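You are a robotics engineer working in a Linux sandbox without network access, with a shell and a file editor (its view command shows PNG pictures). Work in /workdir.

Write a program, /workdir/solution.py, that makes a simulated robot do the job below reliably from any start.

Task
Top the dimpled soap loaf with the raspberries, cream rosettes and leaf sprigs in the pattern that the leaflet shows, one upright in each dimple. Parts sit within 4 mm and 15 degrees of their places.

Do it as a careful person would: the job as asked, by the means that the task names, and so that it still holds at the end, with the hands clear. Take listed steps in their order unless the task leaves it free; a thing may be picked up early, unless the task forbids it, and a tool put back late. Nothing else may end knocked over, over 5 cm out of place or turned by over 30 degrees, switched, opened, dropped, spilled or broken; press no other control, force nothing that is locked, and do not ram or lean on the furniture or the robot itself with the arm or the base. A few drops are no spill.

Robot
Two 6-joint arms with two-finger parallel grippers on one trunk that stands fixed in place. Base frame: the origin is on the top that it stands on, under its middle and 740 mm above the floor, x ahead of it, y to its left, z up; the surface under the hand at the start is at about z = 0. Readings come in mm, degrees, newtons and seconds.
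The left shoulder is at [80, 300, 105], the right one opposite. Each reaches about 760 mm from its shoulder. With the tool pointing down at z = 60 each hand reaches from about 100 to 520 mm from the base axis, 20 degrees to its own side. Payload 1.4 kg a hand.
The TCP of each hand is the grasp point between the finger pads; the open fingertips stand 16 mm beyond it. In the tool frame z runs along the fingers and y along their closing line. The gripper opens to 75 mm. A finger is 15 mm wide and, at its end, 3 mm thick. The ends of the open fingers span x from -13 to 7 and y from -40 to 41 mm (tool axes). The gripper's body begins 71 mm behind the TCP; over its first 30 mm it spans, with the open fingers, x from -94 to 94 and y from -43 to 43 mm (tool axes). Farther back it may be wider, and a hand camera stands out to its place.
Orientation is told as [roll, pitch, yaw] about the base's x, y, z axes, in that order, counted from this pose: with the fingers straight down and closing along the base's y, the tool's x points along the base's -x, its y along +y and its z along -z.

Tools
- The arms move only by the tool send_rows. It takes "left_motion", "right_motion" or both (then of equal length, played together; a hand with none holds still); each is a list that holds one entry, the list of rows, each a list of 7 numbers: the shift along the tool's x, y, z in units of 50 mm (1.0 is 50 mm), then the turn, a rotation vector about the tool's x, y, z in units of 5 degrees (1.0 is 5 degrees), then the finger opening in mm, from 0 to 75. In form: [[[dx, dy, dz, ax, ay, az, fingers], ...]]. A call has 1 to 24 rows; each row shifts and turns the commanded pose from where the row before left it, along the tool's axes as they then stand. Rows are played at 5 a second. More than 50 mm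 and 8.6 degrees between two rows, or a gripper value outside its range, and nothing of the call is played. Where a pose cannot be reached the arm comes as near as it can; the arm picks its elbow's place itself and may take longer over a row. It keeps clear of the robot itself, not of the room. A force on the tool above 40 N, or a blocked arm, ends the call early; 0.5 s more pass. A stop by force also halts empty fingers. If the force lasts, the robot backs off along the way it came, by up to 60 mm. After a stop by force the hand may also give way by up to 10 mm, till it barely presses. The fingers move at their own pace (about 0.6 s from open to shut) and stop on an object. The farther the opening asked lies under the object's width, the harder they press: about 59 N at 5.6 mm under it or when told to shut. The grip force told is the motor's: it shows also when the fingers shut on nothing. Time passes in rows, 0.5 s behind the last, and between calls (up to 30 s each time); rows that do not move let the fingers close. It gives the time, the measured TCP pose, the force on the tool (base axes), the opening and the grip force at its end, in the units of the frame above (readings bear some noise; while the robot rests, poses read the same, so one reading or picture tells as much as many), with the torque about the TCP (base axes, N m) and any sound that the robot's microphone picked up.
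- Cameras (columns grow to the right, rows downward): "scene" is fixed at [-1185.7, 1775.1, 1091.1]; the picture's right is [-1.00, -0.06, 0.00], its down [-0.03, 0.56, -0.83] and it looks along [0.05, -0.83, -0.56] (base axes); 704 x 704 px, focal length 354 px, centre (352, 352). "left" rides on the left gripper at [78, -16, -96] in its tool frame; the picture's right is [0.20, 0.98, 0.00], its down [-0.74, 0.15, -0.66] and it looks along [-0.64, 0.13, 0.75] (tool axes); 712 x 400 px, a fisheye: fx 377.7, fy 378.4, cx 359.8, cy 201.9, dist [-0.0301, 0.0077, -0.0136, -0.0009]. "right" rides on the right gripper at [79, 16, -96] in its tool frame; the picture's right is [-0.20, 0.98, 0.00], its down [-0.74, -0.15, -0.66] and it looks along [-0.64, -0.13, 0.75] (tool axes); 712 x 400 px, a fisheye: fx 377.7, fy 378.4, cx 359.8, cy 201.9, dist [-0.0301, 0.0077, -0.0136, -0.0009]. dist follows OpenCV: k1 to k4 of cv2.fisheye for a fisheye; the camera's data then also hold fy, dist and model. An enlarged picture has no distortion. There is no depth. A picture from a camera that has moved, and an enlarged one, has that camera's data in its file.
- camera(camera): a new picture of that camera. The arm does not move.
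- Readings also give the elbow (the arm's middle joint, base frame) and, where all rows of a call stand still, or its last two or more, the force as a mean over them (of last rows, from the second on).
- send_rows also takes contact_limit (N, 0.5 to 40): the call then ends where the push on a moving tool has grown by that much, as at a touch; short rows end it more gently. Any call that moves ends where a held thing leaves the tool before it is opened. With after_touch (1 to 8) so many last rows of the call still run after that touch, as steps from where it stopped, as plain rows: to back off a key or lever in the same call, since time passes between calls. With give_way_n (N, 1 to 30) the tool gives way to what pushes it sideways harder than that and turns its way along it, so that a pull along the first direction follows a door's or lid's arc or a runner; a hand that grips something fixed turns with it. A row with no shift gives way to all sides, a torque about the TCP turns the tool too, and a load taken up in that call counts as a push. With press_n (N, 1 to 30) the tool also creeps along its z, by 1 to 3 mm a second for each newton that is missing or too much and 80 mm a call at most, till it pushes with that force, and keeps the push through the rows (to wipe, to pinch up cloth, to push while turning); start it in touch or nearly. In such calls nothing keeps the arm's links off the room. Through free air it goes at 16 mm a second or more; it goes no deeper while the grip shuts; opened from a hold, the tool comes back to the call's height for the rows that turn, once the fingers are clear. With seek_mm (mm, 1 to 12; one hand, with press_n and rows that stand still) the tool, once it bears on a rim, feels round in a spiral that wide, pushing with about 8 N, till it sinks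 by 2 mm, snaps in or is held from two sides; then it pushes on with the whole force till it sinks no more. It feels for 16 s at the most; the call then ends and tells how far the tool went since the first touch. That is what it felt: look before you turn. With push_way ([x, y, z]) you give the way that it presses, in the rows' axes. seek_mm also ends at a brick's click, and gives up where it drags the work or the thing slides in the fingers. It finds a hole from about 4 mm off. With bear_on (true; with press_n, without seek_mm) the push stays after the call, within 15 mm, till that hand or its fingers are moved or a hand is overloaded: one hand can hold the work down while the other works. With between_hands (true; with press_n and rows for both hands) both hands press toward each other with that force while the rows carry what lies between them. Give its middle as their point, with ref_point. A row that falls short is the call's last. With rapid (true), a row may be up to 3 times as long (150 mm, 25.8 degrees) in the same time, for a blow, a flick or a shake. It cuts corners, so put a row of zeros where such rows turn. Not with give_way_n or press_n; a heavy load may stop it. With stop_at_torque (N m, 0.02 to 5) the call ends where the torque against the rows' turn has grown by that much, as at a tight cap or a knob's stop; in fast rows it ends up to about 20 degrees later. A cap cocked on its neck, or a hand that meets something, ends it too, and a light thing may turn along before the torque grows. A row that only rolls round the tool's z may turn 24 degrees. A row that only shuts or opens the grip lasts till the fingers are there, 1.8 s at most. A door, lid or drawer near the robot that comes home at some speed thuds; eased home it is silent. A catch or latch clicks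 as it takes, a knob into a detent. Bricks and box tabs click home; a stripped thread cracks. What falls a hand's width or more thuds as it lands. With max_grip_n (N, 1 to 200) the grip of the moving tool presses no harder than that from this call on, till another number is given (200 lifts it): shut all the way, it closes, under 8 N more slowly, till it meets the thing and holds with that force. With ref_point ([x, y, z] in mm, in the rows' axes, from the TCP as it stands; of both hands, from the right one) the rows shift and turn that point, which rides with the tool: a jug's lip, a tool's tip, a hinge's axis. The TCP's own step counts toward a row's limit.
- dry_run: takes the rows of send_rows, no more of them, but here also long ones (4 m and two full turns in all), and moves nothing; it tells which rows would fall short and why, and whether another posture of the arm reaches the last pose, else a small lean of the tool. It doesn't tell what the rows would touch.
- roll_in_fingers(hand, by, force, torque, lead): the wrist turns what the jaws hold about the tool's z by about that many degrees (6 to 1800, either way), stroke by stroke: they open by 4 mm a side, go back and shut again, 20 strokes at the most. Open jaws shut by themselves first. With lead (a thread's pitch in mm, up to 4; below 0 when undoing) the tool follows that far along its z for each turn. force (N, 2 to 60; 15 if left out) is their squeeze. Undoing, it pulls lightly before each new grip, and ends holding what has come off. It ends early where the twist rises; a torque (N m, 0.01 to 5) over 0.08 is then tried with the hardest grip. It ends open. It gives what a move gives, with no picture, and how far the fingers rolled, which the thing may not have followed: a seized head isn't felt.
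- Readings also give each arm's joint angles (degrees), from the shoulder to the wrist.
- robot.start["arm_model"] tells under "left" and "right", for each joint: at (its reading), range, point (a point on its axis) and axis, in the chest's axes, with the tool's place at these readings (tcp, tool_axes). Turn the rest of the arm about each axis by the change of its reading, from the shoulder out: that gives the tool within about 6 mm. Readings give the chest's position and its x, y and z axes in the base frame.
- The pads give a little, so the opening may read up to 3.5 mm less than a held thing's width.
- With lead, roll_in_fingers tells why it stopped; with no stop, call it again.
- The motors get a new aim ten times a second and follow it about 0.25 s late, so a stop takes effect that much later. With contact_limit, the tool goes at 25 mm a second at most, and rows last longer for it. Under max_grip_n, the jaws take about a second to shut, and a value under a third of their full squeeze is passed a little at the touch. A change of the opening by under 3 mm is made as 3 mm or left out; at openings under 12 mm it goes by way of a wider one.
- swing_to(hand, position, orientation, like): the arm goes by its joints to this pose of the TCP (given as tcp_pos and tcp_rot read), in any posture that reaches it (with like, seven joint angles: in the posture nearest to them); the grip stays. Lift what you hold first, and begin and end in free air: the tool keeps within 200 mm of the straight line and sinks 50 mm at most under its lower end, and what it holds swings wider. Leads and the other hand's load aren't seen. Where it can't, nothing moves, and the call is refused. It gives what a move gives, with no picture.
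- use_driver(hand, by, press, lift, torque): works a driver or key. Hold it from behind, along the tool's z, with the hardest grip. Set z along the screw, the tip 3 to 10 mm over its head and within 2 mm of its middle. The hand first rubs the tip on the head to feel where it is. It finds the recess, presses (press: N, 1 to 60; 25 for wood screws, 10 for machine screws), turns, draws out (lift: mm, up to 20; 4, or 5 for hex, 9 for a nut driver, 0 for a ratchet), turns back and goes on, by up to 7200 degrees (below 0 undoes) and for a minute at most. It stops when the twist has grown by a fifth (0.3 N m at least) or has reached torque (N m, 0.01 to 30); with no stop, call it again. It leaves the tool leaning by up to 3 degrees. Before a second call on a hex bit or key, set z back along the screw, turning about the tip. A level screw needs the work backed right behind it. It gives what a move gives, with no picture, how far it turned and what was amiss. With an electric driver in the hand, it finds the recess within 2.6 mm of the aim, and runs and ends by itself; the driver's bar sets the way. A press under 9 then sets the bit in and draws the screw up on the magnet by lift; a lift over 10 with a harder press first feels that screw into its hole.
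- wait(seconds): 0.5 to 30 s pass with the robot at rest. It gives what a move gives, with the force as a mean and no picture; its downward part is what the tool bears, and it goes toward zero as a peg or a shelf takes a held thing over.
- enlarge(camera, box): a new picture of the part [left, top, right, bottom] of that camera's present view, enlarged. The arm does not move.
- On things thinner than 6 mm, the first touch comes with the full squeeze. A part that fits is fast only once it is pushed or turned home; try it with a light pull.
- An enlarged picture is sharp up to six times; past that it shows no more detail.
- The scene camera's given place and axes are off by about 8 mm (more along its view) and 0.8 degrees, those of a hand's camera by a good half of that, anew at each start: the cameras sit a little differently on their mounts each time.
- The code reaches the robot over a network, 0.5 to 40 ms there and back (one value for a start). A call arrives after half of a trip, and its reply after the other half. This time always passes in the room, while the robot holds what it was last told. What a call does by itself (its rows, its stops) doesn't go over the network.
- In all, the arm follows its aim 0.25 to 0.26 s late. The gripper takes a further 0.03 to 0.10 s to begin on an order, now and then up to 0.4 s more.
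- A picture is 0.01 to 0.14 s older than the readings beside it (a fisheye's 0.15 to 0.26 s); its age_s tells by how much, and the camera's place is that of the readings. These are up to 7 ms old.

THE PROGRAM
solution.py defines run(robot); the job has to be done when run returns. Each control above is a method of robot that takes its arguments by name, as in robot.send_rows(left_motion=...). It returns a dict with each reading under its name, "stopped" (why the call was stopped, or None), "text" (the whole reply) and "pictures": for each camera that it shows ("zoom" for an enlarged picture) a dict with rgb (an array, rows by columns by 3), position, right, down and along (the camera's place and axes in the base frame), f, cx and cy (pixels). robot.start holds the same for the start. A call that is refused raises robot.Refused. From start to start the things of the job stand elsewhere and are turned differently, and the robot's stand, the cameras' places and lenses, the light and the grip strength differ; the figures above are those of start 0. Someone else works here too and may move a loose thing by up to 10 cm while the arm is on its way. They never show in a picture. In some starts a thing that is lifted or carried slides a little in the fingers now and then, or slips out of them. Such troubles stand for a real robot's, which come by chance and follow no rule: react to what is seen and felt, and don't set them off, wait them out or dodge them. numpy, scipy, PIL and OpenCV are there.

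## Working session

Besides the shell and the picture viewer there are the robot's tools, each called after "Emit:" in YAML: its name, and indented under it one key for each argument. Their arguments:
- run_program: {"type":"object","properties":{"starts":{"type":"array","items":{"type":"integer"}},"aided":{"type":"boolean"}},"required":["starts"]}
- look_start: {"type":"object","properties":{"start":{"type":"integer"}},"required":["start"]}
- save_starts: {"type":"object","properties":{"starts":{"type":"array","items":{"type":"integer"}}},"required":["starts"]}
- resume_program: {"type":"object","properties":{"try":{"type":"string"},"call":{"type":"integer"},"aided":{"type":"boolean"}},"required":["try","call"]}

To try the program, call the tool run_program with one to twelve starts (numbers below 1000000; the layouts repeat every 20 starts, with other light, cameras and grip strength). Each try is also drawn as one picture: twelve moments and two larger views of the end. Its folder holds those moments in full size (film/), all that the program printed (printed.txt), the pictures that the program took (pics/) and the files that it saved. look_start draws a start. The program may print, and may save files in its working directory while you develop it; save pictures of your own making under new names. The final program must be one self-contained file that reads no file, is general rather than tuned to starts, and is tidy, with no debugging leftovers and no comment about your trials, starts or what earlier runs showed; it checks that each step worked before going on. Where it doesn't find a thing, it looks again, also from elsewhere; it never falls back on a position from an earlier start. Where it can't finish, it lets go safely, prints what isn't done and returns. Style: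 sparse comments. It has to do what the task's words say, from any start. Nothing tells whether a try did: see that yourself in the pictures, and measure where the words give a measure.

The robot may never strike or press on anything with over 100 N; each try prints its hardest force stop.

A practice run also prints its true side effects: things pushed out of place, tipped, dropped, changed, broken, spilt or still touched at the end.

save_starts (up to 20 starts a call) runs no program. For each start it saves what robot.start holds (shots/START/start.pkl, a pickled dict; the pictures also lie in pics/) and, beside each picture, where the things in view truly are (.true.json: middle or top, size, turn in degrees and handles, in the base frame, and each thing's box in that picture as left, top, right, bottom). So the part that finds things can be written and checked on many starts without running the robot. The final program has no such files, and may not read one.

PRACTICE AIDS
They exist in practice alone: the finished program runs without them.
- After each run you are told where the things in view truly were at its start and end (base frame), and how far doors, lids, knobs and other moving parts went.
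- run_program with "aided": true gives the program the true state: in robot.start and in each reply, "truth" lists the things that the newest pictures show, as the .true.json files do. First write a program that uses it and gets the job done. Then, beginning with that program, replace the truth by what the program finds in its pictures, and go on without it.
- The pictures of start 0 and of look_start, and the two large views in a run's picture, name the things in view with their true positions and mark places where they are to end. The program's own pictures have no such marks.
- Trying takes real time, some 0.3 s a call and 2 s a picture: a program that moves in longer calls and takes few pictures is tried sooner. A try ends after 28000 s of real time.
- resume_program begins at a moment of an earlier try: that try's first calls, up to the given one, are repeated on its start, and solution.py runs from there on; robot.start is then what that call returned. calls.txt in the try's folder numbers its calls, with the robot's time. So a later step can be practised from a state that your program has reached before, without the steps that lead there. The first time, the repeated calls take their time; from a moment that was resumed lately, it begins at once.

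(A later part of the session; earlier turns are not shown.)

```bash
cd /workdir/dev; ls; cat mk.sh; wc -l p*.py
```

```text
a1.py
a2.py
a3.py
a4.py
a5.py
b1.py
b2.py
c1.py
c10.py
c2.py
c3.py
c4.py
c5.py
c6.py
c7.py
c8.py
c9.py
cam.py
d1.py
d2.py
data.py
e1.py
e2.py
ex1.py
ex10.py
ex11.py
ex2.py
ex3.py
ex4.py
ex5.py
ex6.py
ex7.py
ex8.py
ex9.py
ex_common.py
f1.py
f2.py
f3.py
final.py
fing.pkl
fing.py
fing2.py
g0.py
g1.py
g2.py
g3.py
g4.py
g5.py
h1.py
h2.py
hooks.py
insp.py
k1.py
k2.py
k3.py
k4.py
kin.py
lay.py
lib.py
loaf1.py
logs.py
m0.py
m1.py
m2.py
m3.py
m4.py
m5.py
m6.py
mb.py
mk.sh
mock.py
mounts.pkl
n1.py
n2.py
n3.py
nom.pkl
old
p1_geom.py
p2_camera.py
p3_track.py
p4_calib.py
p5_parts.py
p6_hand.py
p7_job.py
p8_plan.py
p9_job.py
pv.py
rec.py
replay.py
rows.npy
s1.py
sub.py
t1.py
t10.py
t11.py
t12.py
t13.py
t14.py
t15.py
t16.py
t2.py
t3.py
t4.py
t5.py
t6.py
t7.py
t8.py
t9.py
view.py
x.py
y1.py
y2.py
#!/bin/bash
cd /workdir/dev
cat p1_geom.py p2_camera.py p3_track.py p4_calib.py p5_parts.py p6_hand.py p7_job.py p8_plan.py p9_job.py > final.py
if [ "$1" = final ]; then cp final.py ../solution.py; else cat final.py $1 rec.py hooks.py > ../solution.py; fi
  161 p1_geom.py
   65 p2_camera.py
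  255 p3_track.py
   80 p4_calib.py
  172 p5_parts.py
  263 p6_hand.py
  348 p7_job.py
  182 p8_plan.py
  297 p9_job.py
   14 pv.py
 1837 total
```

```bash
cd /workdir/dev; cat p1_geom.py p2_camera.py p3_track.py
```

```text
"""Tops the soap loaf with raspberries, rosettes and leaf sprigs as the leaflet shows.

Lengths are in mm. A hand's pose is that of its tool axes at the middle of the fingertips.
"""
from collections import Counter, namedtuple
from contextlib import suppress
from functools import partial
from itertools import product

import cv2
import numpy as np
from scipy import ndimage
from scipy.optimize import least_squares
from scipy.spatial.transform import Rotation

DEG = np.pi / 180
UP = np.array([0.0, 0.0, 1.0])
DOWN = np.diag([-1.0, 1.0, -1.0, 1.0])


# ---------------------------------------------------------------- geometry

def pose(R=np.eye(3), p=(0, 0, 0)):
    T = np.eye(4)
    T[:3, :3], T[:3, 3] = R, p
    return T


def shift(x, y, z):
    return pose(p=(x, y, z))


def turn(axis, angle):
    """Rotations about x, y or z (0, 1, 2), one for each angle."""
    T = np.zeros(np.shape(angle) + (4, 4)) + np.eye(4)
    i, j = (axis + 1) % 3, (axis + 2) % 3
    T[..., i, i] = T[..., j, j] = np.cos(angle)
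    T[..., j, i] = np.sin(angle)
    T[..., i, j] = -np.sin(angle)
    return T


def twist(x):
    return pose(cv2.Rodrigues(np.array(x[3:], float))[0], x[:3])


def untwist(T):
    return np.concatenate([T[..., :3, 3], Rotation.from_matrix(T[..., :3, :3]).as_rotvec()], -1)


inv = np.linalg.inv


def apply(T, X):
    return np.asarray(X, float) @ T[:3, :3].T + T[:3, 3]


def norm(v):
    return np.linalg.norm(v, axis=-1)


def unit(v):
    return v / (norm(v)[..., None] + 1e-12)


def flat(xy_yaw):
    T = turn(2, np.asarray(xy_yaw)[..., 2])
    T[..., :2, 3] = np.asarray(xy_yaw)[..., :2]
    return T


def stand_of(T):
    return np.r_[T[:2, 3], np.arctan2(T[1, 0], T[0, 0])]


def grasp_pose(p, yaw, tilt):
    """Fingertips at p, heading yaw, the fingers pointing forward of straight down by tilt."""
    T = turn(2, yaw) @ turn(1, -np.asarray(tilt)) @ DOWN
    T[..., :3, 3] = p
    return T


def raised(T, dz):
    return shift(0, 0, dz) @ T


def circle(n):
    a = np.arange(n) * 2 * np.pi / n
    return np.c_[np.cos(a), np.sin(a), np.zeros(n)]


def grid(xs, ys, zs):
    return np.stack(np.meshgrid(xs, ys, zs, indexing="ij"), -1).reshape(-1, 3).astype(float)


TIP = shift(0, 0, 16)


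class Chain:
    """Closed-form kinematics: base yaw, three pitch joints, wrist swing, tool roll."""

    def __init__(self, start, side):
        model = start["arm_model"][side]
        joints = [0, 1, 3, 4, 5, 6]
        chest = pose(np.transpose(start["chest axes"]), start["chest position"])
        P = apply(chest, np.array(model["point"])[joints])
        tool = chest @ pose(np.transpose(model["tool_axes"]), model["tcp"])
        self.base = np.r_[P[0, :2], 0]
        self.shoulder = np.array([norm(P[1, :2] - P[0, :2]), 0, P[1, 2]])
        self.upper, self.fore = norm(P[2] - P[1]), norm(P[3] - P[2])
        self.link = ((P[4] - P[3]) @ tool[:3, 2]) * UP
        self.tool = apply(inv(tool @ TIP), P[3] + self.link[2] * tool[:3, 2]) * (-1, 0, -1)
        here = self.ik(tool @ TIP)
        self.limits = here[:, None] + (np.array(model["range"]) - np.array(model["at"])[:, None])[joints] * DEG
        self.limits[[0, 4, 5]] = np.outer((140, 88, 118), (-DEG, DEG))

    def frames(self, q):
        """The frame after each joint, and last the fingertips."""
        q = np.asarray(q)
        steps = [(self.base, 2), (self.shoulder, 1), (self.upper * UP, 1), (self.fore * UP, 1),
                 (self.link, 0), (0 * UP, 2)]
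        T, out = np.eye(4), []
        for j, (offset, axis) in enumerate(steps):
            T = T @ pose(p=offset) @ turn(axis, q[..., j])
            out.append(T)
        return np.stack(out + [T @ pose(p=self.tool)], -3)

    def fk(self, q):
        return self.frames(q)[..., 6, :, :]

    def ik(self, T):
        """Joint angles; the elbow is straight where the pose is too far."""
        w = T[..., :3, 3] - T[..., :3, :3] @ self.tool - self.base
        yaw = np.arctan2(w[..., 1], w[..., 0])
        M = turn(2, -yaw) @ T
        pitch = np.arctan2(M[..., 0, 2], M[..., 2, 2]) % (2 * np.pi)
        link = turn(1, pitch)[..., :3, :3] @ self.link
        x = norm(w[..., :2]) - link[..., 0] - self.shoulder[0]
        z = w[..., 2] - link[..., 2] - self.shoulder[2]
        c = (x * x + z * z - self.upper ** 2 - self.fore ** 2) / (2 * self.upper * self.fore)
        elbow = np.arccos(np.clip(c, -1, 1))
        lean = np.arctan2(x, z) - np.arctan2(self.fore * np.sin(elbow), self.upper + self.fore * np.cos(elbow))
        return np.stack([yaw, lean, elbow, pitch - lean - elbow, -np.arcsin(np.clip(M[..., 1, 2], -1, 1)),
                         np.arctan2(M[..., 1, 0], M[..., 1, 1])], -1)

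    def gravity(self, q):
        """Rough torque of the links' weight on each joint (N m)."""
        F = self.frames(q)
        P = F[:, :3, 3]
        centres = np.r_[(P[1:4] + P[2:5]) / 2, [P[5], (P[5] + P[6]) / 2]]
        torque = np.zeros(6)
        for j, axis in zip(range(1, 5), (1, 1, 1, 0)):
            arms = np.cross(F[j, :3, axis], centres[j - 1:] - P[j])[:, 2]
            torque[j] = -9.81e-3 * arms @ np.array([1.5, 1.0, 0.45, 0.4, 0.7])[j - 1:]
        return torque

    def slack(self, q):
        """The least distance from a joint's stop or a singular posture, in degrees."""
        low = self.limits[:, 0] + np.array([0, 30, 28, 0, 10, 0]) * DEG
        high = self.limits[:, 1] - np.array([0, 10, 25, 0, 10, 0]) * DEG
        return np.minimum(q - low, high - q).min(-1) / DEG


# ---------------------------------------------------------------- cameras

# Cross sections of a finger: z, then x from, x to and y of its inner face and of its outer face.
FINGER = np.array([[0, -5.7, 5.9, 0, -3, 6.35, 2.76],
                   [-26.7, -28, 6.6, 0.5, -7, 6.2, 7.55],
                   [-68, -66.3, 7.8, 3.6, -14, 6.7, 24.4],
                   [-91, -84, 8, 0, -40, 8, 30]])


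def finger_corners(opening, heights=FINGER[:, 0]):
    """Both fingers' corners, indexed by finger, height, corner."""
    S = np.transpose([np.interp(-np.asarray(heights), -FINGER[:, 0], column) for column in FINGER.T])
    V = S[:, [[1, 3, 0], [2, 3, 0], [5, 6, 0], [4, 6, 0]]] + (0, opening / 2, 0)
    return np.stack([V, V * (1, -1, 1)])


class Camera:
    """A hand's fisheye: its lens, its place on the hand and its colour cast."""

    def __init__(self, data, hand_pose):
        self.focal = np.array([data["f"], data["fy"]])
        self.centre = np.array([data["cx"], data["cy"]]) - 0.5
        self.lens = np.r_[data["dist"][::-1], 1]
        self.shape = data["rgb"].shape[:2]
        axes = Rotation.from_matrix(np.c_[data["right"], data["down"], data["along"]])
        self.mount = inv(hand_pose) @ pose(axes.as_matrix(), data["position"])
        self.cast = np.zeros(3, np.float32)

    def project(self, X):
        r = norm(X[..., :2]) + 1e-9
        angle = np.arctan2(r, X[..., 2])
        reach = np.where(angle < 1.25, angle * np.polyval(self.lens, angle ** 2), angle)
        return self.centre + self.focal * X[..., :2] * (reach / r)[..., None]

    def rays(self, uv):
        xy = (np.asarray(uv, float) - self.centre) / self.focal
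        angle = r = norm(xy)[..., None] + 1e-9
        for _ in range(8):
            angle = np.minimum(r / np.polyval(self.lens, angle ** 2), 1.25)
        return np.concatenate([xy / r * np.sin(angle), np.cos(angle)], -1)

    def paint(self, mask, X):
        """Fills the outline of the convex body with corners X (camera axes)."""
        if len(X) < 9:
            X = np.concatenate([X * (1 - t) + X[:, None] * t for t in (0.12, 0.25, 0.37, 0.5)]).reshape(-1, 3)
        X = X[unit(X)[:, 2] > 0.2]
        if len(X):
            cv2.fillConvexPoly(mask, cv2.convexHull(np.round(self.project(X)).astype(np.int32)), 1)

    def blind(self, opening):
        """The pixels that show only the hand itself or lie at the picture's border."""
        mask = cv2.circle(np.ones(self.shape, np.uint8), tuple(self.centre.astype(int)), 396, 0, -1)
        bodies = [V[k:k + 2].reshape(-1, 3) for V in finger_corners(opening) for k in range(3)]
        for V in bodies + [grid((-45, 12), (-50, 50), (-76, -96))]:
            self.paint(mask, apply(inv(self.mount), V))
        mask[[0, -1]] = mask[:, [0, -1]] = 1
        return mask


def sample(image, uv):
    flat_uv = np.float32(uv).reshape(-1, uv.shape[-2], 2)
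    values = cv2.remap(image, flat_uv, None, cv2.INTER_LINEAR, borderMode=cv2.BORDER_CONSTANT)
    return values.reshape(uv.shape[:-1] + image.shape[2:])


# Weights on a picture's tones: log red, green and blue, and roughness.
RED, YELLOW, PINK = np.float32([[1, -1, 0, 0], [0, 1, -1, 0], [1, -1.35, 0.35, 0]])
GREEN, LIGHT, ROUGH = np.float32([[0, 1, 0, 0], [1 / 3, 1 / 3, 1 / 3, 0], [0, 0, 0, 1]])


def roughness(light):
    """From 0 on smooth ground to 1 on things that are full of edges."""
    edges = np.clip(np.hypot(*np.gradient(cv2.GaussianBlur(light, (0, 0), 0.7))) / 0.04 - 0.4, 0, 1)
    wide, wider = (cv2.getStructuringElement(cv2.MORPH_ELLIPSE, (n, n)) for n in (13, 17))
    return cv2.erode(cv2.dilate(edges, wide), wider)


class Picture:
    def __init__(self, camera, rgb, opening, hand_pose):
        self.camera, self.opening = camera, opening
        colour = np.log(cv2.GaussianBlur(np.float32(rgb), (0, 0), 0.7) + 6) - camera.cast
        self.tone = np.dstack([colour, roughness(colour.mean(2))])
        self.blind = camera.blind(opening)
        self.put(hand_pose)

    def put(self, hand_pose):
        self.hand, self.eye = hand_pose, hand_pose @ self.camera.mount
        self.view = inv(self.eye)

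    def project(self, X):
        return self.camera.project(apply(self.view, X))

    def hit(self, uv, z):
        """Where the pixels' rays meet the height z."""
        rays = self.camera.rays(uv) @ self.eye[:3, :3].T
        return self.eye[:3, 3] + rays * (self.eye[2, 3] - z) / np.maximum(-rays[..., 2:], 1e-3)

    def free(self, bodies=()):
        """Each pixel's distance from what the hand and these convex bodies hide."""
        mask = self.blind.copy()
        for X in bodies:
            self.camera.paint(mask, apply(self.view, X))
        return cv2.distanceTransform(1 - mask, cv2.DIST_L2, 3)


# ---------------------------------------------------------------- fitting outlines to pictures

Outline = namedtuple("Outline", "points along inward mix blur group")


class Fit(namedtuple("Fit", "T information group found closeness")):
    def share(self, which=Ellipsis, least=25):
        """How much of the visible outline was met, counting it as no fewer than so many points."""
        return self.found[which].sum() / max(least, len(self.found[which]))

    def score(self):
        return self.closeness.sum() / max(25, len(self.closeness))


def find_edges(picture, free, T, outline, window):
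    """Looks across each visible outline point for the step of its colour mix."""
    uv = picture.project(apply(T, outline.points))
    along = unit(picture.project(apply(T, outline.points + outline.along)) - uv)
    normal = along[:, ::-1] * (1, -1)
    scale = ((picture.project(apply(T, outline.points + outline.inward)) - uv) * normal).sum(1)
    normal, scale = normal * np.sign(scale)[:, None], np.abs(scale)
    seen = np.flatnonzero((sample(free, uv) > 4) & (scale > 0.35) & (scale < 30))
    if len(seen) == 0:
        return seen, uv[seen], normal[seen], scale[seen], scale[seen]
    uv, along, normal = uv[seen], along[seen], normal[seen]
    reach = np.clip(window * scale[seen], 1.5, 45)[:, None]
    step = 0.5 * max(1, window / 3)
    offsets = step * np.arange(-int(reach.max() / step) - 8, int(reach.max() / step) + 9)
    lines = uv[:, None] + offsets[:, None] * normal[:, None]
    tones = sum(sample(picture.tone, lines + k * along[:, None]) for k in (-1.5, 0, 1.5)) / 3
    slope = ndimage.gaussian_filter1d((tones @ outline.mix[seen, :, None])[..., 0], 2, order=1) * 5
    peak = (slope >= np.roll(slope, 1, 1)) & (slope >= np.roll(slope, -1, 1))
    merit = slope * np.exp(-0.5 * (offsets / reach) ** 2) * (peak & (np.abs(offsets) <= reach) & (sample(free, lines) > 3))
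    rows, best = np.arange(len(seen)), np.clip(merit.argmax(1), 1, len(offsets) - 2)
    a, b, c = (slope[rows, best + k] for k in (-1, 0, 1))
    at = offsets[best] + step * np.clip(0.5 * (a - c) / (a - 2 * b + c - 1e-9), -1, 1)
    at -= outline.blur[seen]
    weight = np.clip(b, 0, 1) * (merit[rows, best] > 0.15)
    return seen, uv + at[:, None] * normal, normal, weight, reach[:, 0]


def fit_outline(views, start, pivot, spread, windows):
    """Moves a model from its starting pose till its outline lies on the edges in the pictures.

    views: (picture, free, outline_for(pose, window)); spread: the expected error about the pivot's axes.
    """
    x, prior = np.zeros(6), np.diag(1 / np.square(spread))
    rest = inv(pivot) @ start

    def misses(x):
        T = pivot @ twist(x) @ rest
        return np.concatenate([((p.project(apply(T, X)) - uv) * n).sum(1) for p, X, uv, n in edges])

    for window in windows:
        T, edges, extras = pivot @ twist(x) @ rest, [], []
        for picture, free, outline_for in views:
            outline = outline_for(T, window)
            seen, uv, normal, weight, reach = find_edges(picture, free, T, outline, window)
            edges.append((picture, outline.points[seen], uv, normal))
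            extras.append((weight, np.maximum(reach / 3, 0.8), outline.group[seen]))
        weight, tolerance, group = map(np.concatenate, zip(*extras))
        for _ in range(3):
            r = misses(x)
            J = np.transpose([(misses(x + d) - r) / 1e-4 for d in np.eye(6) * 1e-4])
            WJ = J.T * weight / (1 + (r / tolerance) ** 2) ** 2 / tolerance ** 2 / 2
            x = x - np.linalg.solve(WJ @ J + prior, WJ @ r + prior @ x)
    r = np.abs(misses(x)) / tolerance
    return Fit(pivot @ twist(x) @ rest, WJ @ J, group, (r < 1.8) & (weight > 0.25), weight / (1 + r * r))


def silhouette(V, eye, spacing):
    """Points, tangents and inward ways along the outline of the convex body with corners V."""
    ahead = unit(V.mean(0) - eye)
    across = unit(np.cross(ahead, (0.3, 0.9, 0.1)))
    xy = (V - eye) @ np.c_[across, np.cross(ahead, across)] / ((V - eye) @ ahead)[:, None]
    ring = V[cv2.convexHull(np.float32(xy * 100), returnPoints=False)[:, 0]]
    ring = np.r_[ring, ring[:1]]
    run = np.r_[0, np.cumsum(norm(np.diff(ring, axis=0)))]
    at = np.arange(spacing / 2, run[-1], spacing)
    points = np.transpose([np.interp(at, run, column) for column in ring.T])
    along = unit(np.diff(ring, axis=0))[np.searchsorted(run, at) - 1]
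    return points, along, unit(np.cross(points - eye, along))


def finger_outline(picture, T, window):
    pieces, eye = [], (inv(T) @ picture.eye)[:3, 3]
    for V in finger_corners(picture.opening):
        for k, spacing in enumerate((1.2, 4)):
            points, along, inward = silhouette(V[k:k + 2].reshape(-1, 3), eye, spacing)
            keep = (np.abs(along[:, 2]) > 0.1) | (points[:, 2] > -1)
            pieces.append((points[keep], along[keep], inward[keep]))
    points, along, inward = map(np.concatenate, zip(*pieces))
    return Outline(points, along, inward, np.tile(-3 * LIGHT, (len(points), 1)), np.full(len(points), 0.7), np.zeros(len(points), int))


def fit_fingers(pictures):
    """Where the fingers truly stand in the frame that the camera's given place refers to."""
    views = []
    for picture in pictures:
        picture.put(np.eye(4))
        free = np.pad(np.full(np.subtract(picture.camera.shape, 12), 9, np.float32), 6)
        views.append((picture, free, partial(finger_outline, picture)))
    spread = np.r_[5, 4, 7, [0.2 * DEG] * 3]
    return fit_outline(views, np.eye(4), pictures[0].eye, spread, (11, 8, 6, 4, 2.5, 1.5, 1, 0.7))


# ---------------------------------------------------------------- the loaf and the trays

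SOAP_Z, RIM_Z, DIMPLE_DEPTH = 77.0, 81.7, 4.0
DIMPLE_EDGE = circle(24) * 13.1 - 1.4 * UP
INNER, OUTER = np.array([157.2, 45.1]), np.array([166.0, 54.4])
DIMPLES = np.array([(42 * (i - (n - 1) / 2), y, SOAP_Z) for y, n in ((27, 6), (0, 7), (-27, 6)) for i in range(n)])
STARS = grid((-145, 145), (-33, 33), [SOAP_Z])
TRAY_Z, TRAY_RIM_Z = 4.0, 10.0
ENDS, SIDES, HOLLOWS = 0, 1, 2


def rectangle(half, eye, heights, mix, blurs, sense=1):
    """Outline points round a rectangle; heights and blurs are those of its far and its near edges."""
    for axis, sign in product((0, 1), (-1, 1)):
        near, way, along = int(sign * eye[axis] > half[axis]), sign * np.eye(3)[axis], np.eye(3)[1 - axis]
        for t in np.linspace(7 - half[1 - axis], half[1 - axis] - 7, int(half[1 - axis] / 2.6)):
            yield way * half[axis] + t * along + heights[near] * UP, along, -sense * way, mix, blurs[near], axis


def guess_rectangles(picture, free, likeness, half, z):
    """Likely stands of a rectangle at height z whose pixels have a likeness of 1, amid others of -1."""
    cell = 4
    xs, ys = np.arange(-100, 760, cell), np.arange(-600, 600, cell)
    uv = picture.project(grid(xs, ys, [z])).reshape(len(xs), len(ys), 2)
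    plan = np.float32(np.clip(sample(likeness, uv), -1, 1) * (sample(free, uv) > 3))
    offsets = np.arange(-50, 51) * cell
    best, best_yaw = np.full(plan.shape, -1.0), np.zeros(plan.shape)
    for yaw in np.arange(0, 180, 3) * DEG:
        out = (np.abs(apply(turn(2, -yaw), grid(offsets, offsets, [0]))[:, :2]) - half).max(1)
        kernel = np.float32(out < -3) - 0.7 * ((out > 3) & (out < 24))
        score = cv2.filter2D(plan, -1, kernel.reshape(101, 101) / np.sum(out < -3), borderType=cv2.BORDER_CONSTANT)
        best_yaw[score > best] = yaw
        best = np.maximum(best, score)
    peaks = np.argwhere((best == ndimage.maximum_filter(best, 31)) & (best > 0.35))
    return [flat((xs[i], ys[j], best_yaw[i, j])) for i, j in sorted(peaks, key=lambda p: -best[tuple(p)])[:3]]


class Landmark:
    """A thing of known outline that stands on the table; T is its pose, once it has been found."""

    T, stand, lost = None, None, True

    def fit(self, picture, free, guess, doubt):
        """The outline fitted near a guess that may be off by doubt, or None if the thing isn't there."""
        windows = [window for window in (14, 10, 8, 6, 4, 3, 2.5, 2) if window <= 2 * doubt]
        spread = np.repeat((doubt, min(0.004 * doubt, 0.06)), 3)
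        fit = fit_outline([(picture, free, partial(self.outline, picture))], guess, picture.hand, spread, windows)
        level = fit.T[2, 2] > np.cos(10 * DEG) and abs(fit.T[2, 3]) < 45
        return fit if level and self.matches(fit, doubt < 10) else None

    def body(self):
        return apply(self.T, grid(*np.outer(self.half + 1, (-1, 1)), (0, self.top)))

    def under(self, X):
        return self.T is not None and np.all(np.abs(apply(inv(self.T), X)[:2]) < self.half)

    def nearest_turn(self, guess):
        """Of the poses that look like the guess, the one that is turned least from the last known."""
        if self.T is None:
            return guess
        step = np.pi / 2 if self.half[0] == self.half[1] else np.pi
        return guess @ turn(2, step * np.round((stand_of(self.T) - stand_of(guess))[2] / step))


class Loaf(Landmark):
    half, top = OUTER, RIM_Z

    def outline(self, picture, T, window):
        eye = (inv(T) @ picture.eye)[:3, 3]
        pieces = [*rectangle(INNER, eye, (SOAP_Z, RIM_Z), 3 * (YELLOW - PINK), (0.85, 0.85), -1),
                  *rectangle(OUTER, eye, (RIM_Z, 0), 3 * YELLOW, (0.55, 1.0))]
        if window < 7:
            mix = 12 * PINK if window > 2.5 else 6 * (PINK - GREEN)
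            for (i, centre), (edge, way) in product(enumerate(DIMPLES), zip(DIMPLE_EDGE, circle(24))):
                pieces.append((centre + edge, way[[1, 0, 2]] * (1, -1, 1), -way, mix, 0.55, HOLLOWS + i))
        return Outline(*map(np.array, zip(*pieces)))

    def matches(self, fit, known):
        hollows = fit.group >= HOLLOWS
        if known:
            least = 0.45 if fit.share(hollows, 100) > 0.75 else 0.6
            return fit.share(~hollows, 50) > least and (hollows.sum() < 40 or fit.share(hollows) > 0.45)
        framed = fit.share(fit.group == ENDS, 22) > 0.55 and fit.share(fit.group == SIDES) > 0.65
        return framed and (fit.share(hollows, 60) > 0.55 or fit.share(~hollows, 200) > 0.85)

    def guesses(self, picture, free):
        pink = picture.tone @ PINK
        return guess_rectangles(picture, free, np.minimum(pink - 0.15, 0.75 - pink) * 15, INNER, SOAP_Z)


class Tray(Landmark):
    top = TRAY_RIM_Z

    def __init__(self, half, colour):
        self.half, self.colour = np.array(half, float), np.float32(colour)

    def outline(self, picture, T, window):
        pieces = rectangle(self.half, (inv(T) @ picture.eye)[:3, 3], (TRAY_RIM_Z - 0.15, 4.3), -5 * YELLOW, (0.25, 0.25))
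        return Outline(*map(np.array, zip(*pieces)))

    def matches(self, fit, known):
        least = (12, 45) if known else (45, 100)
        return min(fit.share(fit.group == ENDS, least[0]), fit.share(fit.group == SIDES, least[0]), fit.share(least=least[1])) > 0.7

    def guesses(self, picture, free):
        unlike = norm(picture.tone @ np.c_[RED, YELLOW] - self.colour)
        return guess_rectangles(picture, free, (0.1 - unlike) * 25, self.half, TRAY_RIM_Z)
```

```bash
cd /workdir/dev; cat p4_calib.py p5_parts.py
```

```text
# ---------------------------------------------------------------- where the hands truly are

# Rows: joint offsets, sag per N m, backlash, and what is left at the fingertips.
USUAL_ERRORS = np.array([[0, 0, 0, 0, 0, 0], [0, 0.08, 0.15, 0.5, 0.5, 0], [-0.15, 0, 0, 0, -0.1, -0.07], [0] * 6]) * DEG
ERROR_SPREAD = np.array([[1, 1, 1, 2, 1.5, 3.5], [0.01, 0.05, 0.1, 0.3, 0.5, 0.01], [0.08, 0.05, 0.05, 0.05, 0.08, 0.08],
                         [0.3 / DEG] * 3 + [0.5] * 3]) * DEG
SLOP = np.r_[[0.4] * 3, [0.2 * DEG] * 3]

Sighting = namedtuple("Sighting", "hand q torque play stand seen_from weight")


class Calibration:
    """The arms' errors and the landmarks' stands (x, y, yaw) that best explain all sightings."""

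    def __init__(self, hands):
        self.hands, self.landmarks = hands, set()
        self.sightings, self.stands, self.misfit = [], np.zeros((0, 3)), 0

    def solve(self, sightings, stands):
        hands = self.hands
        split = len(hands) * USUAL_ERRORS.size
        groups = [[np.array(column) for column in zip(*(s[1:] for s in sightings if s.hand is hand))] for hand in hands]

        def unpack(x):
            return USUAL_ERRORS + x[:split].reshape(-1, 4, 6) * ERROR_SPREAD, x[split:].reshape(-1, 3)

        def misses(x):
            errors, stands = unpack(x)
            out = [x[:split]]
            for hand, e, group in zip(hands, errors, groups):
                if group:
                    q, torque, play, stand, seen_from, weight = group
                    T = hand.chain.fk(q + e[0] + e[1] * torque + e[2] * play) @ twist(e[3])
                    out.append((weight @ untwist(inv(flat(stands[stand]) @ seen_from) @ T)[..., None]).ravel())
            return np.concatenate(out)

        x = np.r_[np.ravel([(hand.errors - USUAL_ERRORS) / ERROR_SPREAD for hand in hands]), np.ravel(stands)]
        for _ in range(2):
            r = misses(x)
            J = np.transpose([(misses(x + d) - r) / 1e-5 for d in np.eye(len(x)) * 1e-5])
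            x = x - np.linalg.solve(J.T @ J + 1e-6 * np.eye(len(x)), J.T @ r)
        return *unpack(x), np.sum(misses(x) ** 2)

    def add(self, hand, picture, landmark, T, information, new=False):
        """Takes in a sighting at the landmark's last stand or at a new one, unless it doesn't agree.

        The hand's pose and the picture's are then set by this sighting.
        """
        stands = np.r_[self.stands, [stand_of(T)]] if new else self.stands
        stand = len(self.stands) if new else landmark.stand
        scatter = 4 * inv(information + np.diag(np.repeat((30.0, 0.1), 3) ** -2)) + np.diag(SLOP ** 2)
        sighting = Sighting(hand, hand.q, hand.chain.gravity(hand.q), hand.play, stand,
                            inv(T) @ picture.hand, np.linalg.cholesky(inv(scatter)).T)
        errors, stands, misfit = self.solve(self.sightings + [sighting], stands)
        if misfit > self.misfit + 90:
            return False
        self.sightings.append(sighting)
        self.stands, self.misfit, landmark.stand, landmark.lost = stands, misfit, stand, False
        self.landmarks.add(landmark)
        for known in self.landmarks:
            known.T = flat(stands[known.stand])
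        for h, e in zip(self.hands, errors):
            h.errors, h.tip = e, twist(e[3])
        gap = untwist(inv(hand.pose) @ landmark.T @ sighting.seen_from)
        doubt = np.diag(np.repeat((2.0, 0.01), 3) ** -2)
        hand.tip = hand.tip @ twist(np.linalg.solve(information + doubt, information @ gap))
        hand.sightings += 1
        picture.put(hand.pose)
        return True


def white_balance(picture):
    """The camera's colour cast, told from the table."""
    red, yellow = picture.tone @ RED, picture.tone @ YELLOW
    table = (np.abs(red - 0.13) < 0.15) & (np.abs(yellow - 0.3) < 0.18) & (picture.tone[..., 1] > 4.3) & (picture.blind == 0)
    if table.sum() < 5000:
        return 0
    return np.float32([np.median(red[table]) - 0.12, 0, 0.26 - np.median(yellow[table])])


# ---------------------------------------------------------------- the toppings

RASPBERRY, ROSETTE, LEAF = range(3)
NAMES = "raspberry", "cream rosette", "leaf sprig"
# Radius against height, and how far a part's outline strays from that at its foot and at its top.
PROFILES = (np.array([[8.8, 0], [9.8, 1.2], [10.4, 7], [9.4, 12], [6.2, 16.2], [2.5, 18.8]]),
            np.array([[6.6, 0], [9.8, 1.7], [10.1, 4.6], [7, 17.5], [2, 20]]),
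            np.array([[8.5, 0], [9.6, 2.1], [9.8, 14], [8.8, 22], [7.2, 24.3]]))
RAGGEDNESS = (0.9, 0.7), (0.9, 1.4), (0.55, 1.9)
SHAPES = [np.concatenate([circle(20) * r + z * UP for r, z in profile]) for profile in PROFILES]
HEIGHTS = 20, 21.5, 26


def likeness(tone):
    """How far tones lie within the range of each kind's."""
    red, yellow, rough = tone @ RED, tone @ YELLOW, 0.2 * (tone @ ROUGH - 0.5)
    green = yellow - 0.6 * red - 0.275
    return np.array([np.min([rough, red - 0.6, 1.3 - red, 0.3 - yellow], 0),
                     np.min([rough, red + 0.1, 0.2 - red, yellow - red / 2 - 0.08, -green], 0),
                     np.min([rough, red + 0.22, 0.2 - red, green], 0)])


def core_tone(picture, free, T):
    """The colour in the middle of a part, if that is in sight."""
    uv = picture.project(apply(T, np.concatenate([5.5 * circle(9) + z * UP for z in (5, 9, 13)])))
    seen = sample(free, uv) > 1
    return np.median(sample(picture.tone, uv)[seen], 0) if seen.sum() > 8 else None


def could_be(kind, tone):
    return tone is not None and likeness(tone)[kind] > -0.06


def attitudes(X, floor, n):
    """The poses of a part with its middle over X: standing, then lying in n directions."""
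    lying = shift(*X[:2], floor + 9.2) @ turn(2, np.arange(n) * 2 * np.pi / n) @ turn(1, 101 * DEG) @ shift(0, 0, -10)
    return [shift(*X[:2], floor), *lying]


def upright(T):
    return T[2, 2] > 0.9


def part_outline(picture, kind, tone, T, window):
    basis = np.array([RED, YELLOW, 0.25 * LIGHT, 0.25 * ROUGH])
    points, along, inward = silhouette(SHAPES[kind], (inv(T) @ picture.eye)[:3, 3], 1.2)
    behind = sample(picture.tone, picture.project(apply(T, points - (window + 1) * inward)))
    contrast = (tone - behind) @ basis.T
    contrast[:, 3] = np.maximum(contrast[:, 3], 0) * (norm(contrast[:, :2]) < 0.2)
    mix = 2 * contrast / np.maximum(norm(contrast), 0.2)[:, None] ** 2 @ basis
    stray = np.interp(-inward[:, 2:], (-0.3, 0.3), RAGGEDNESS[kind]) ** (2.5 / window)
    return Outline(points, along, inward * stray, mix, np.zeros(len(points)), np.zeros(len(points), int))


def fit_part(views, kind, guess, play=(4, 4, 0.01), sway=1e-4, windows=(5, 4, 3, 2.5, 2.5)):
    """A part's outline fitted near a guess in these (picture, free) views, or None if none shows its colour there.

    play and sway: how far the guess may be off along each axis, and in tilt.
    """
    spread = np.r_[play, sway, sway, 1e-4 if upright(guess) else 0.15]
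    tones = [core_tone(*view, guess) for view in views]
    views = [(picture, free, partial(part_outline, picture, kind, tone))
             for (picture, free), tone in zip(views, tones) if could_be(kind, tone)]
    if views:
        return fit_outline(views, guess, shift(*apply(guess, 9 * UP)), spread, windows)
    return None


def centre_on(view, kind, X, floor):
    """Roughly the middle of the part that a view shows near X."""
    fit = fit_part([view], kind, shift(*X[:2], floor), (6, 6, 0.01), windows=(8, 6, 4))
    return X if fit is None else apply(fit.T, 10 * UP)


def best_fit(views, kind, guesses, play, penalties):
    """The closest of the fits from these guesses, or None."""
    fits = [fit_part(views, kind, guess, play) for guess in guesses]
    return fits[np.argmax(np.array([-1 if fit is None else fit.score() for fit in fits]) - penalties)]


def grain(picture, rings):
    """How much the brightness changes from point to point along these rings, at each place."""
    light = sample(picture.tone, picture.project(rings)) @ LIGHT
    return np.abs(light - np.roll(light, 1, 1)).mean(0)


def on_its_head(picture, kind, T):
    """Whether a sprig that seems to stand shows its smooth foot on top."""
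    return kind == LEAF and grain(picture, apply(T, [r * circle(32) + 24 * UP for r in (4, 5.5)])).mean() < 0.035


def leafiness(picture, free, T):
    """Above 0 if a lying sprig is rougher at the end that is taken for its top; its outline is alike at both."""
    eye = (inv(T) @ picture.eye)[:3, 3]
    points, _, inward = silhouette(SHAPES[LEAF], eye, 0.8)
    rings = apply(T, [points + depth * inward for depth in (2, 4)])
    steps, seen = grain(picture, rings) + 0.005, sample(free, picture.project(rings)).min(0) > 1
    end = inward[:, 2] / norm(unit(eye - 12 * UP)[:2])
    top, foot = steps[seen & (end < -0.75)], steps[seen & (end > 0.75)]
    return np.log(top.mean() / foot.mean()) if min(len(top), len(foot)) > 5 else 0


def spot_parts(picture, free, floor):
    """The kind and the middle of each patch that has a part's tones and size."""
    cell = 1.5
    xs, ys = (np.arange(c - 420, c + 420, cell) for c in picture.eye[:2, 3])
    X = grid(xs, ys, [floor + 10]).reshape(len(xs), len(ys), 3)
    uv = picture.project(X)
    seen = (sample(free, uv) > 1) & (unit(picture.eye[:3, 3] - X)[..., 2] > 0.5)
    plans = np.float32(np.clip(likeness(sample(picture.tone, uv)) / 0.06 + 0.5, 0, 1) * seen)
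    r = norm(grid(np.arange(-14, 15), np.arange(-14, 15), [0])).reshape(29, 29) * cell
    disc, ring = r < 9, (r > 14) & (r < 20)
    scores = np.array([cv2.filter2D(plan, -1, disc / disc.sum() - ring / ring.sum()) for plan in plans])
    peaks = (scores == ndimage.maximum_filter(scores, (5, 13, 13))) & (scores > 0.6)
    return [(int(kind), X[i, j]) for kind, i, j in np.argwhere(peaks)]


# ---------------------------------------------------------------- the leaflet

CARD_SCALE, CARD_SLOPE = 1.19, 63 * DEG
CARD_FIELD = turn(0, CARD_SLOPE) @ shift(0, 175, 0)
CARD = np.array([(x, y, z) for x in (-210, 210) for y, z in ((0, 0), (135, 265), (193, 0))], float)


def symbol(tone, field):
    if tone @ RED > 0.6:
        return RASPBERRY
    if tone @ RED < -0.25:
        return LEAF
    if abs(tone @ PINK) < 0.12 and (tone - field)[1] > 0.05:
        return ROSETTE
    return None


def read_leaflet(picture):
    """The card's stand and the kind shown for each dimple; if it is only partly seen, a point on it."""
    free = picture.free()
    pink = cv2.morphologyEx(np.uint8((picture.tone @ PINK > 0.13) & (picture.tone @ YELLOW < 0.3) & (free > 1)), cv2.MORPH_OPEN, np.ones((3, 3)))
    green = (picture.tone @ RED < -0.4) & (picture.tone @ YELLOW > 0.2)
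    glimpse = None
    for contour in cv2.findContours(pink, cv2.RETR_EXTERNAL, cv2.CHAIN_APPROX_NONE)[0]:
        inside = cv2.fillConvexPoly(np.zeros_like(pink), cv2.convexHull(contour), 1) > 0
        if inside.sum() < 1500 or green[inside].mean() < 0.015:
            continue
        rays = picture.camera.rays(contour[:, 0])
        facing = pose(Rotation.align_vectors([rays.mean(0)], [UP])[0].as_matrix())
        rays = apply(inv(facing), rays)
        glimpse = apply(picture.eye @ facing, UP * min(500, 378 * np.sqrt(30000 / inside.sum())))
        hull = cv2.convexHull(np.float32(rays[:, :2] / rays[:, 2:] * 1000))
        corners = cv2.approxPolyDP(hull, 0.02 * cv2.arcLength(hull, True), True)[:, 0] / 1000
        if len(corners) != 4:
            continue
        field = np.array([(-1, 1, 0), (1, 1, 0), (1, -1, 0), (-1, -1, 0)]) * np.r_[INNER, 0] * CARD_SCALE
        for k in range(4):
            ordered = np.roll(np.float64(corners), k, 0)
            _, rotation, place = cv2.solvePnP(field, ordered, np.eye(3), None, flags=cv2.SOLVEPNP_SQPNP)
            T = picture.eye @ facing @ twist(np.r_[place.ravel(), rotation.ravel()])
            if abs(np.arcsin(T[2, 1]) - CARD_SLOPE) > 15 * DEG or abs(T[2, 3] - CARD_FIELD[2, 3]) > 40:
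                continue
            spots = picture.project(apply(T, (DIMPLES[:, None] * (1, 1, 0) + 3.5 * circle(8)) * CARD_SCALE))
            tones = np.median(sample(picture.tone, spots), 1)
            pattern = [symbol(tone, np.median(picture.tone[inside], 0)) for tone in tones]
            if None not in pattern and sample(free, spots).min() > 0:
                def misses(x):
                    X = apply(inv(picture.eye @ facing) @ flat(x) @ CARD_FIELD, field)
                    return (X[:, :2] / X[:, 2:] - ordered).ravel()

                stand = flat(least_squares(misses, stand_of(T @ inv(CARD_FIELD))).x)
                return stand, pattern, T[:3, 3]
    return None, None, glimpse
```

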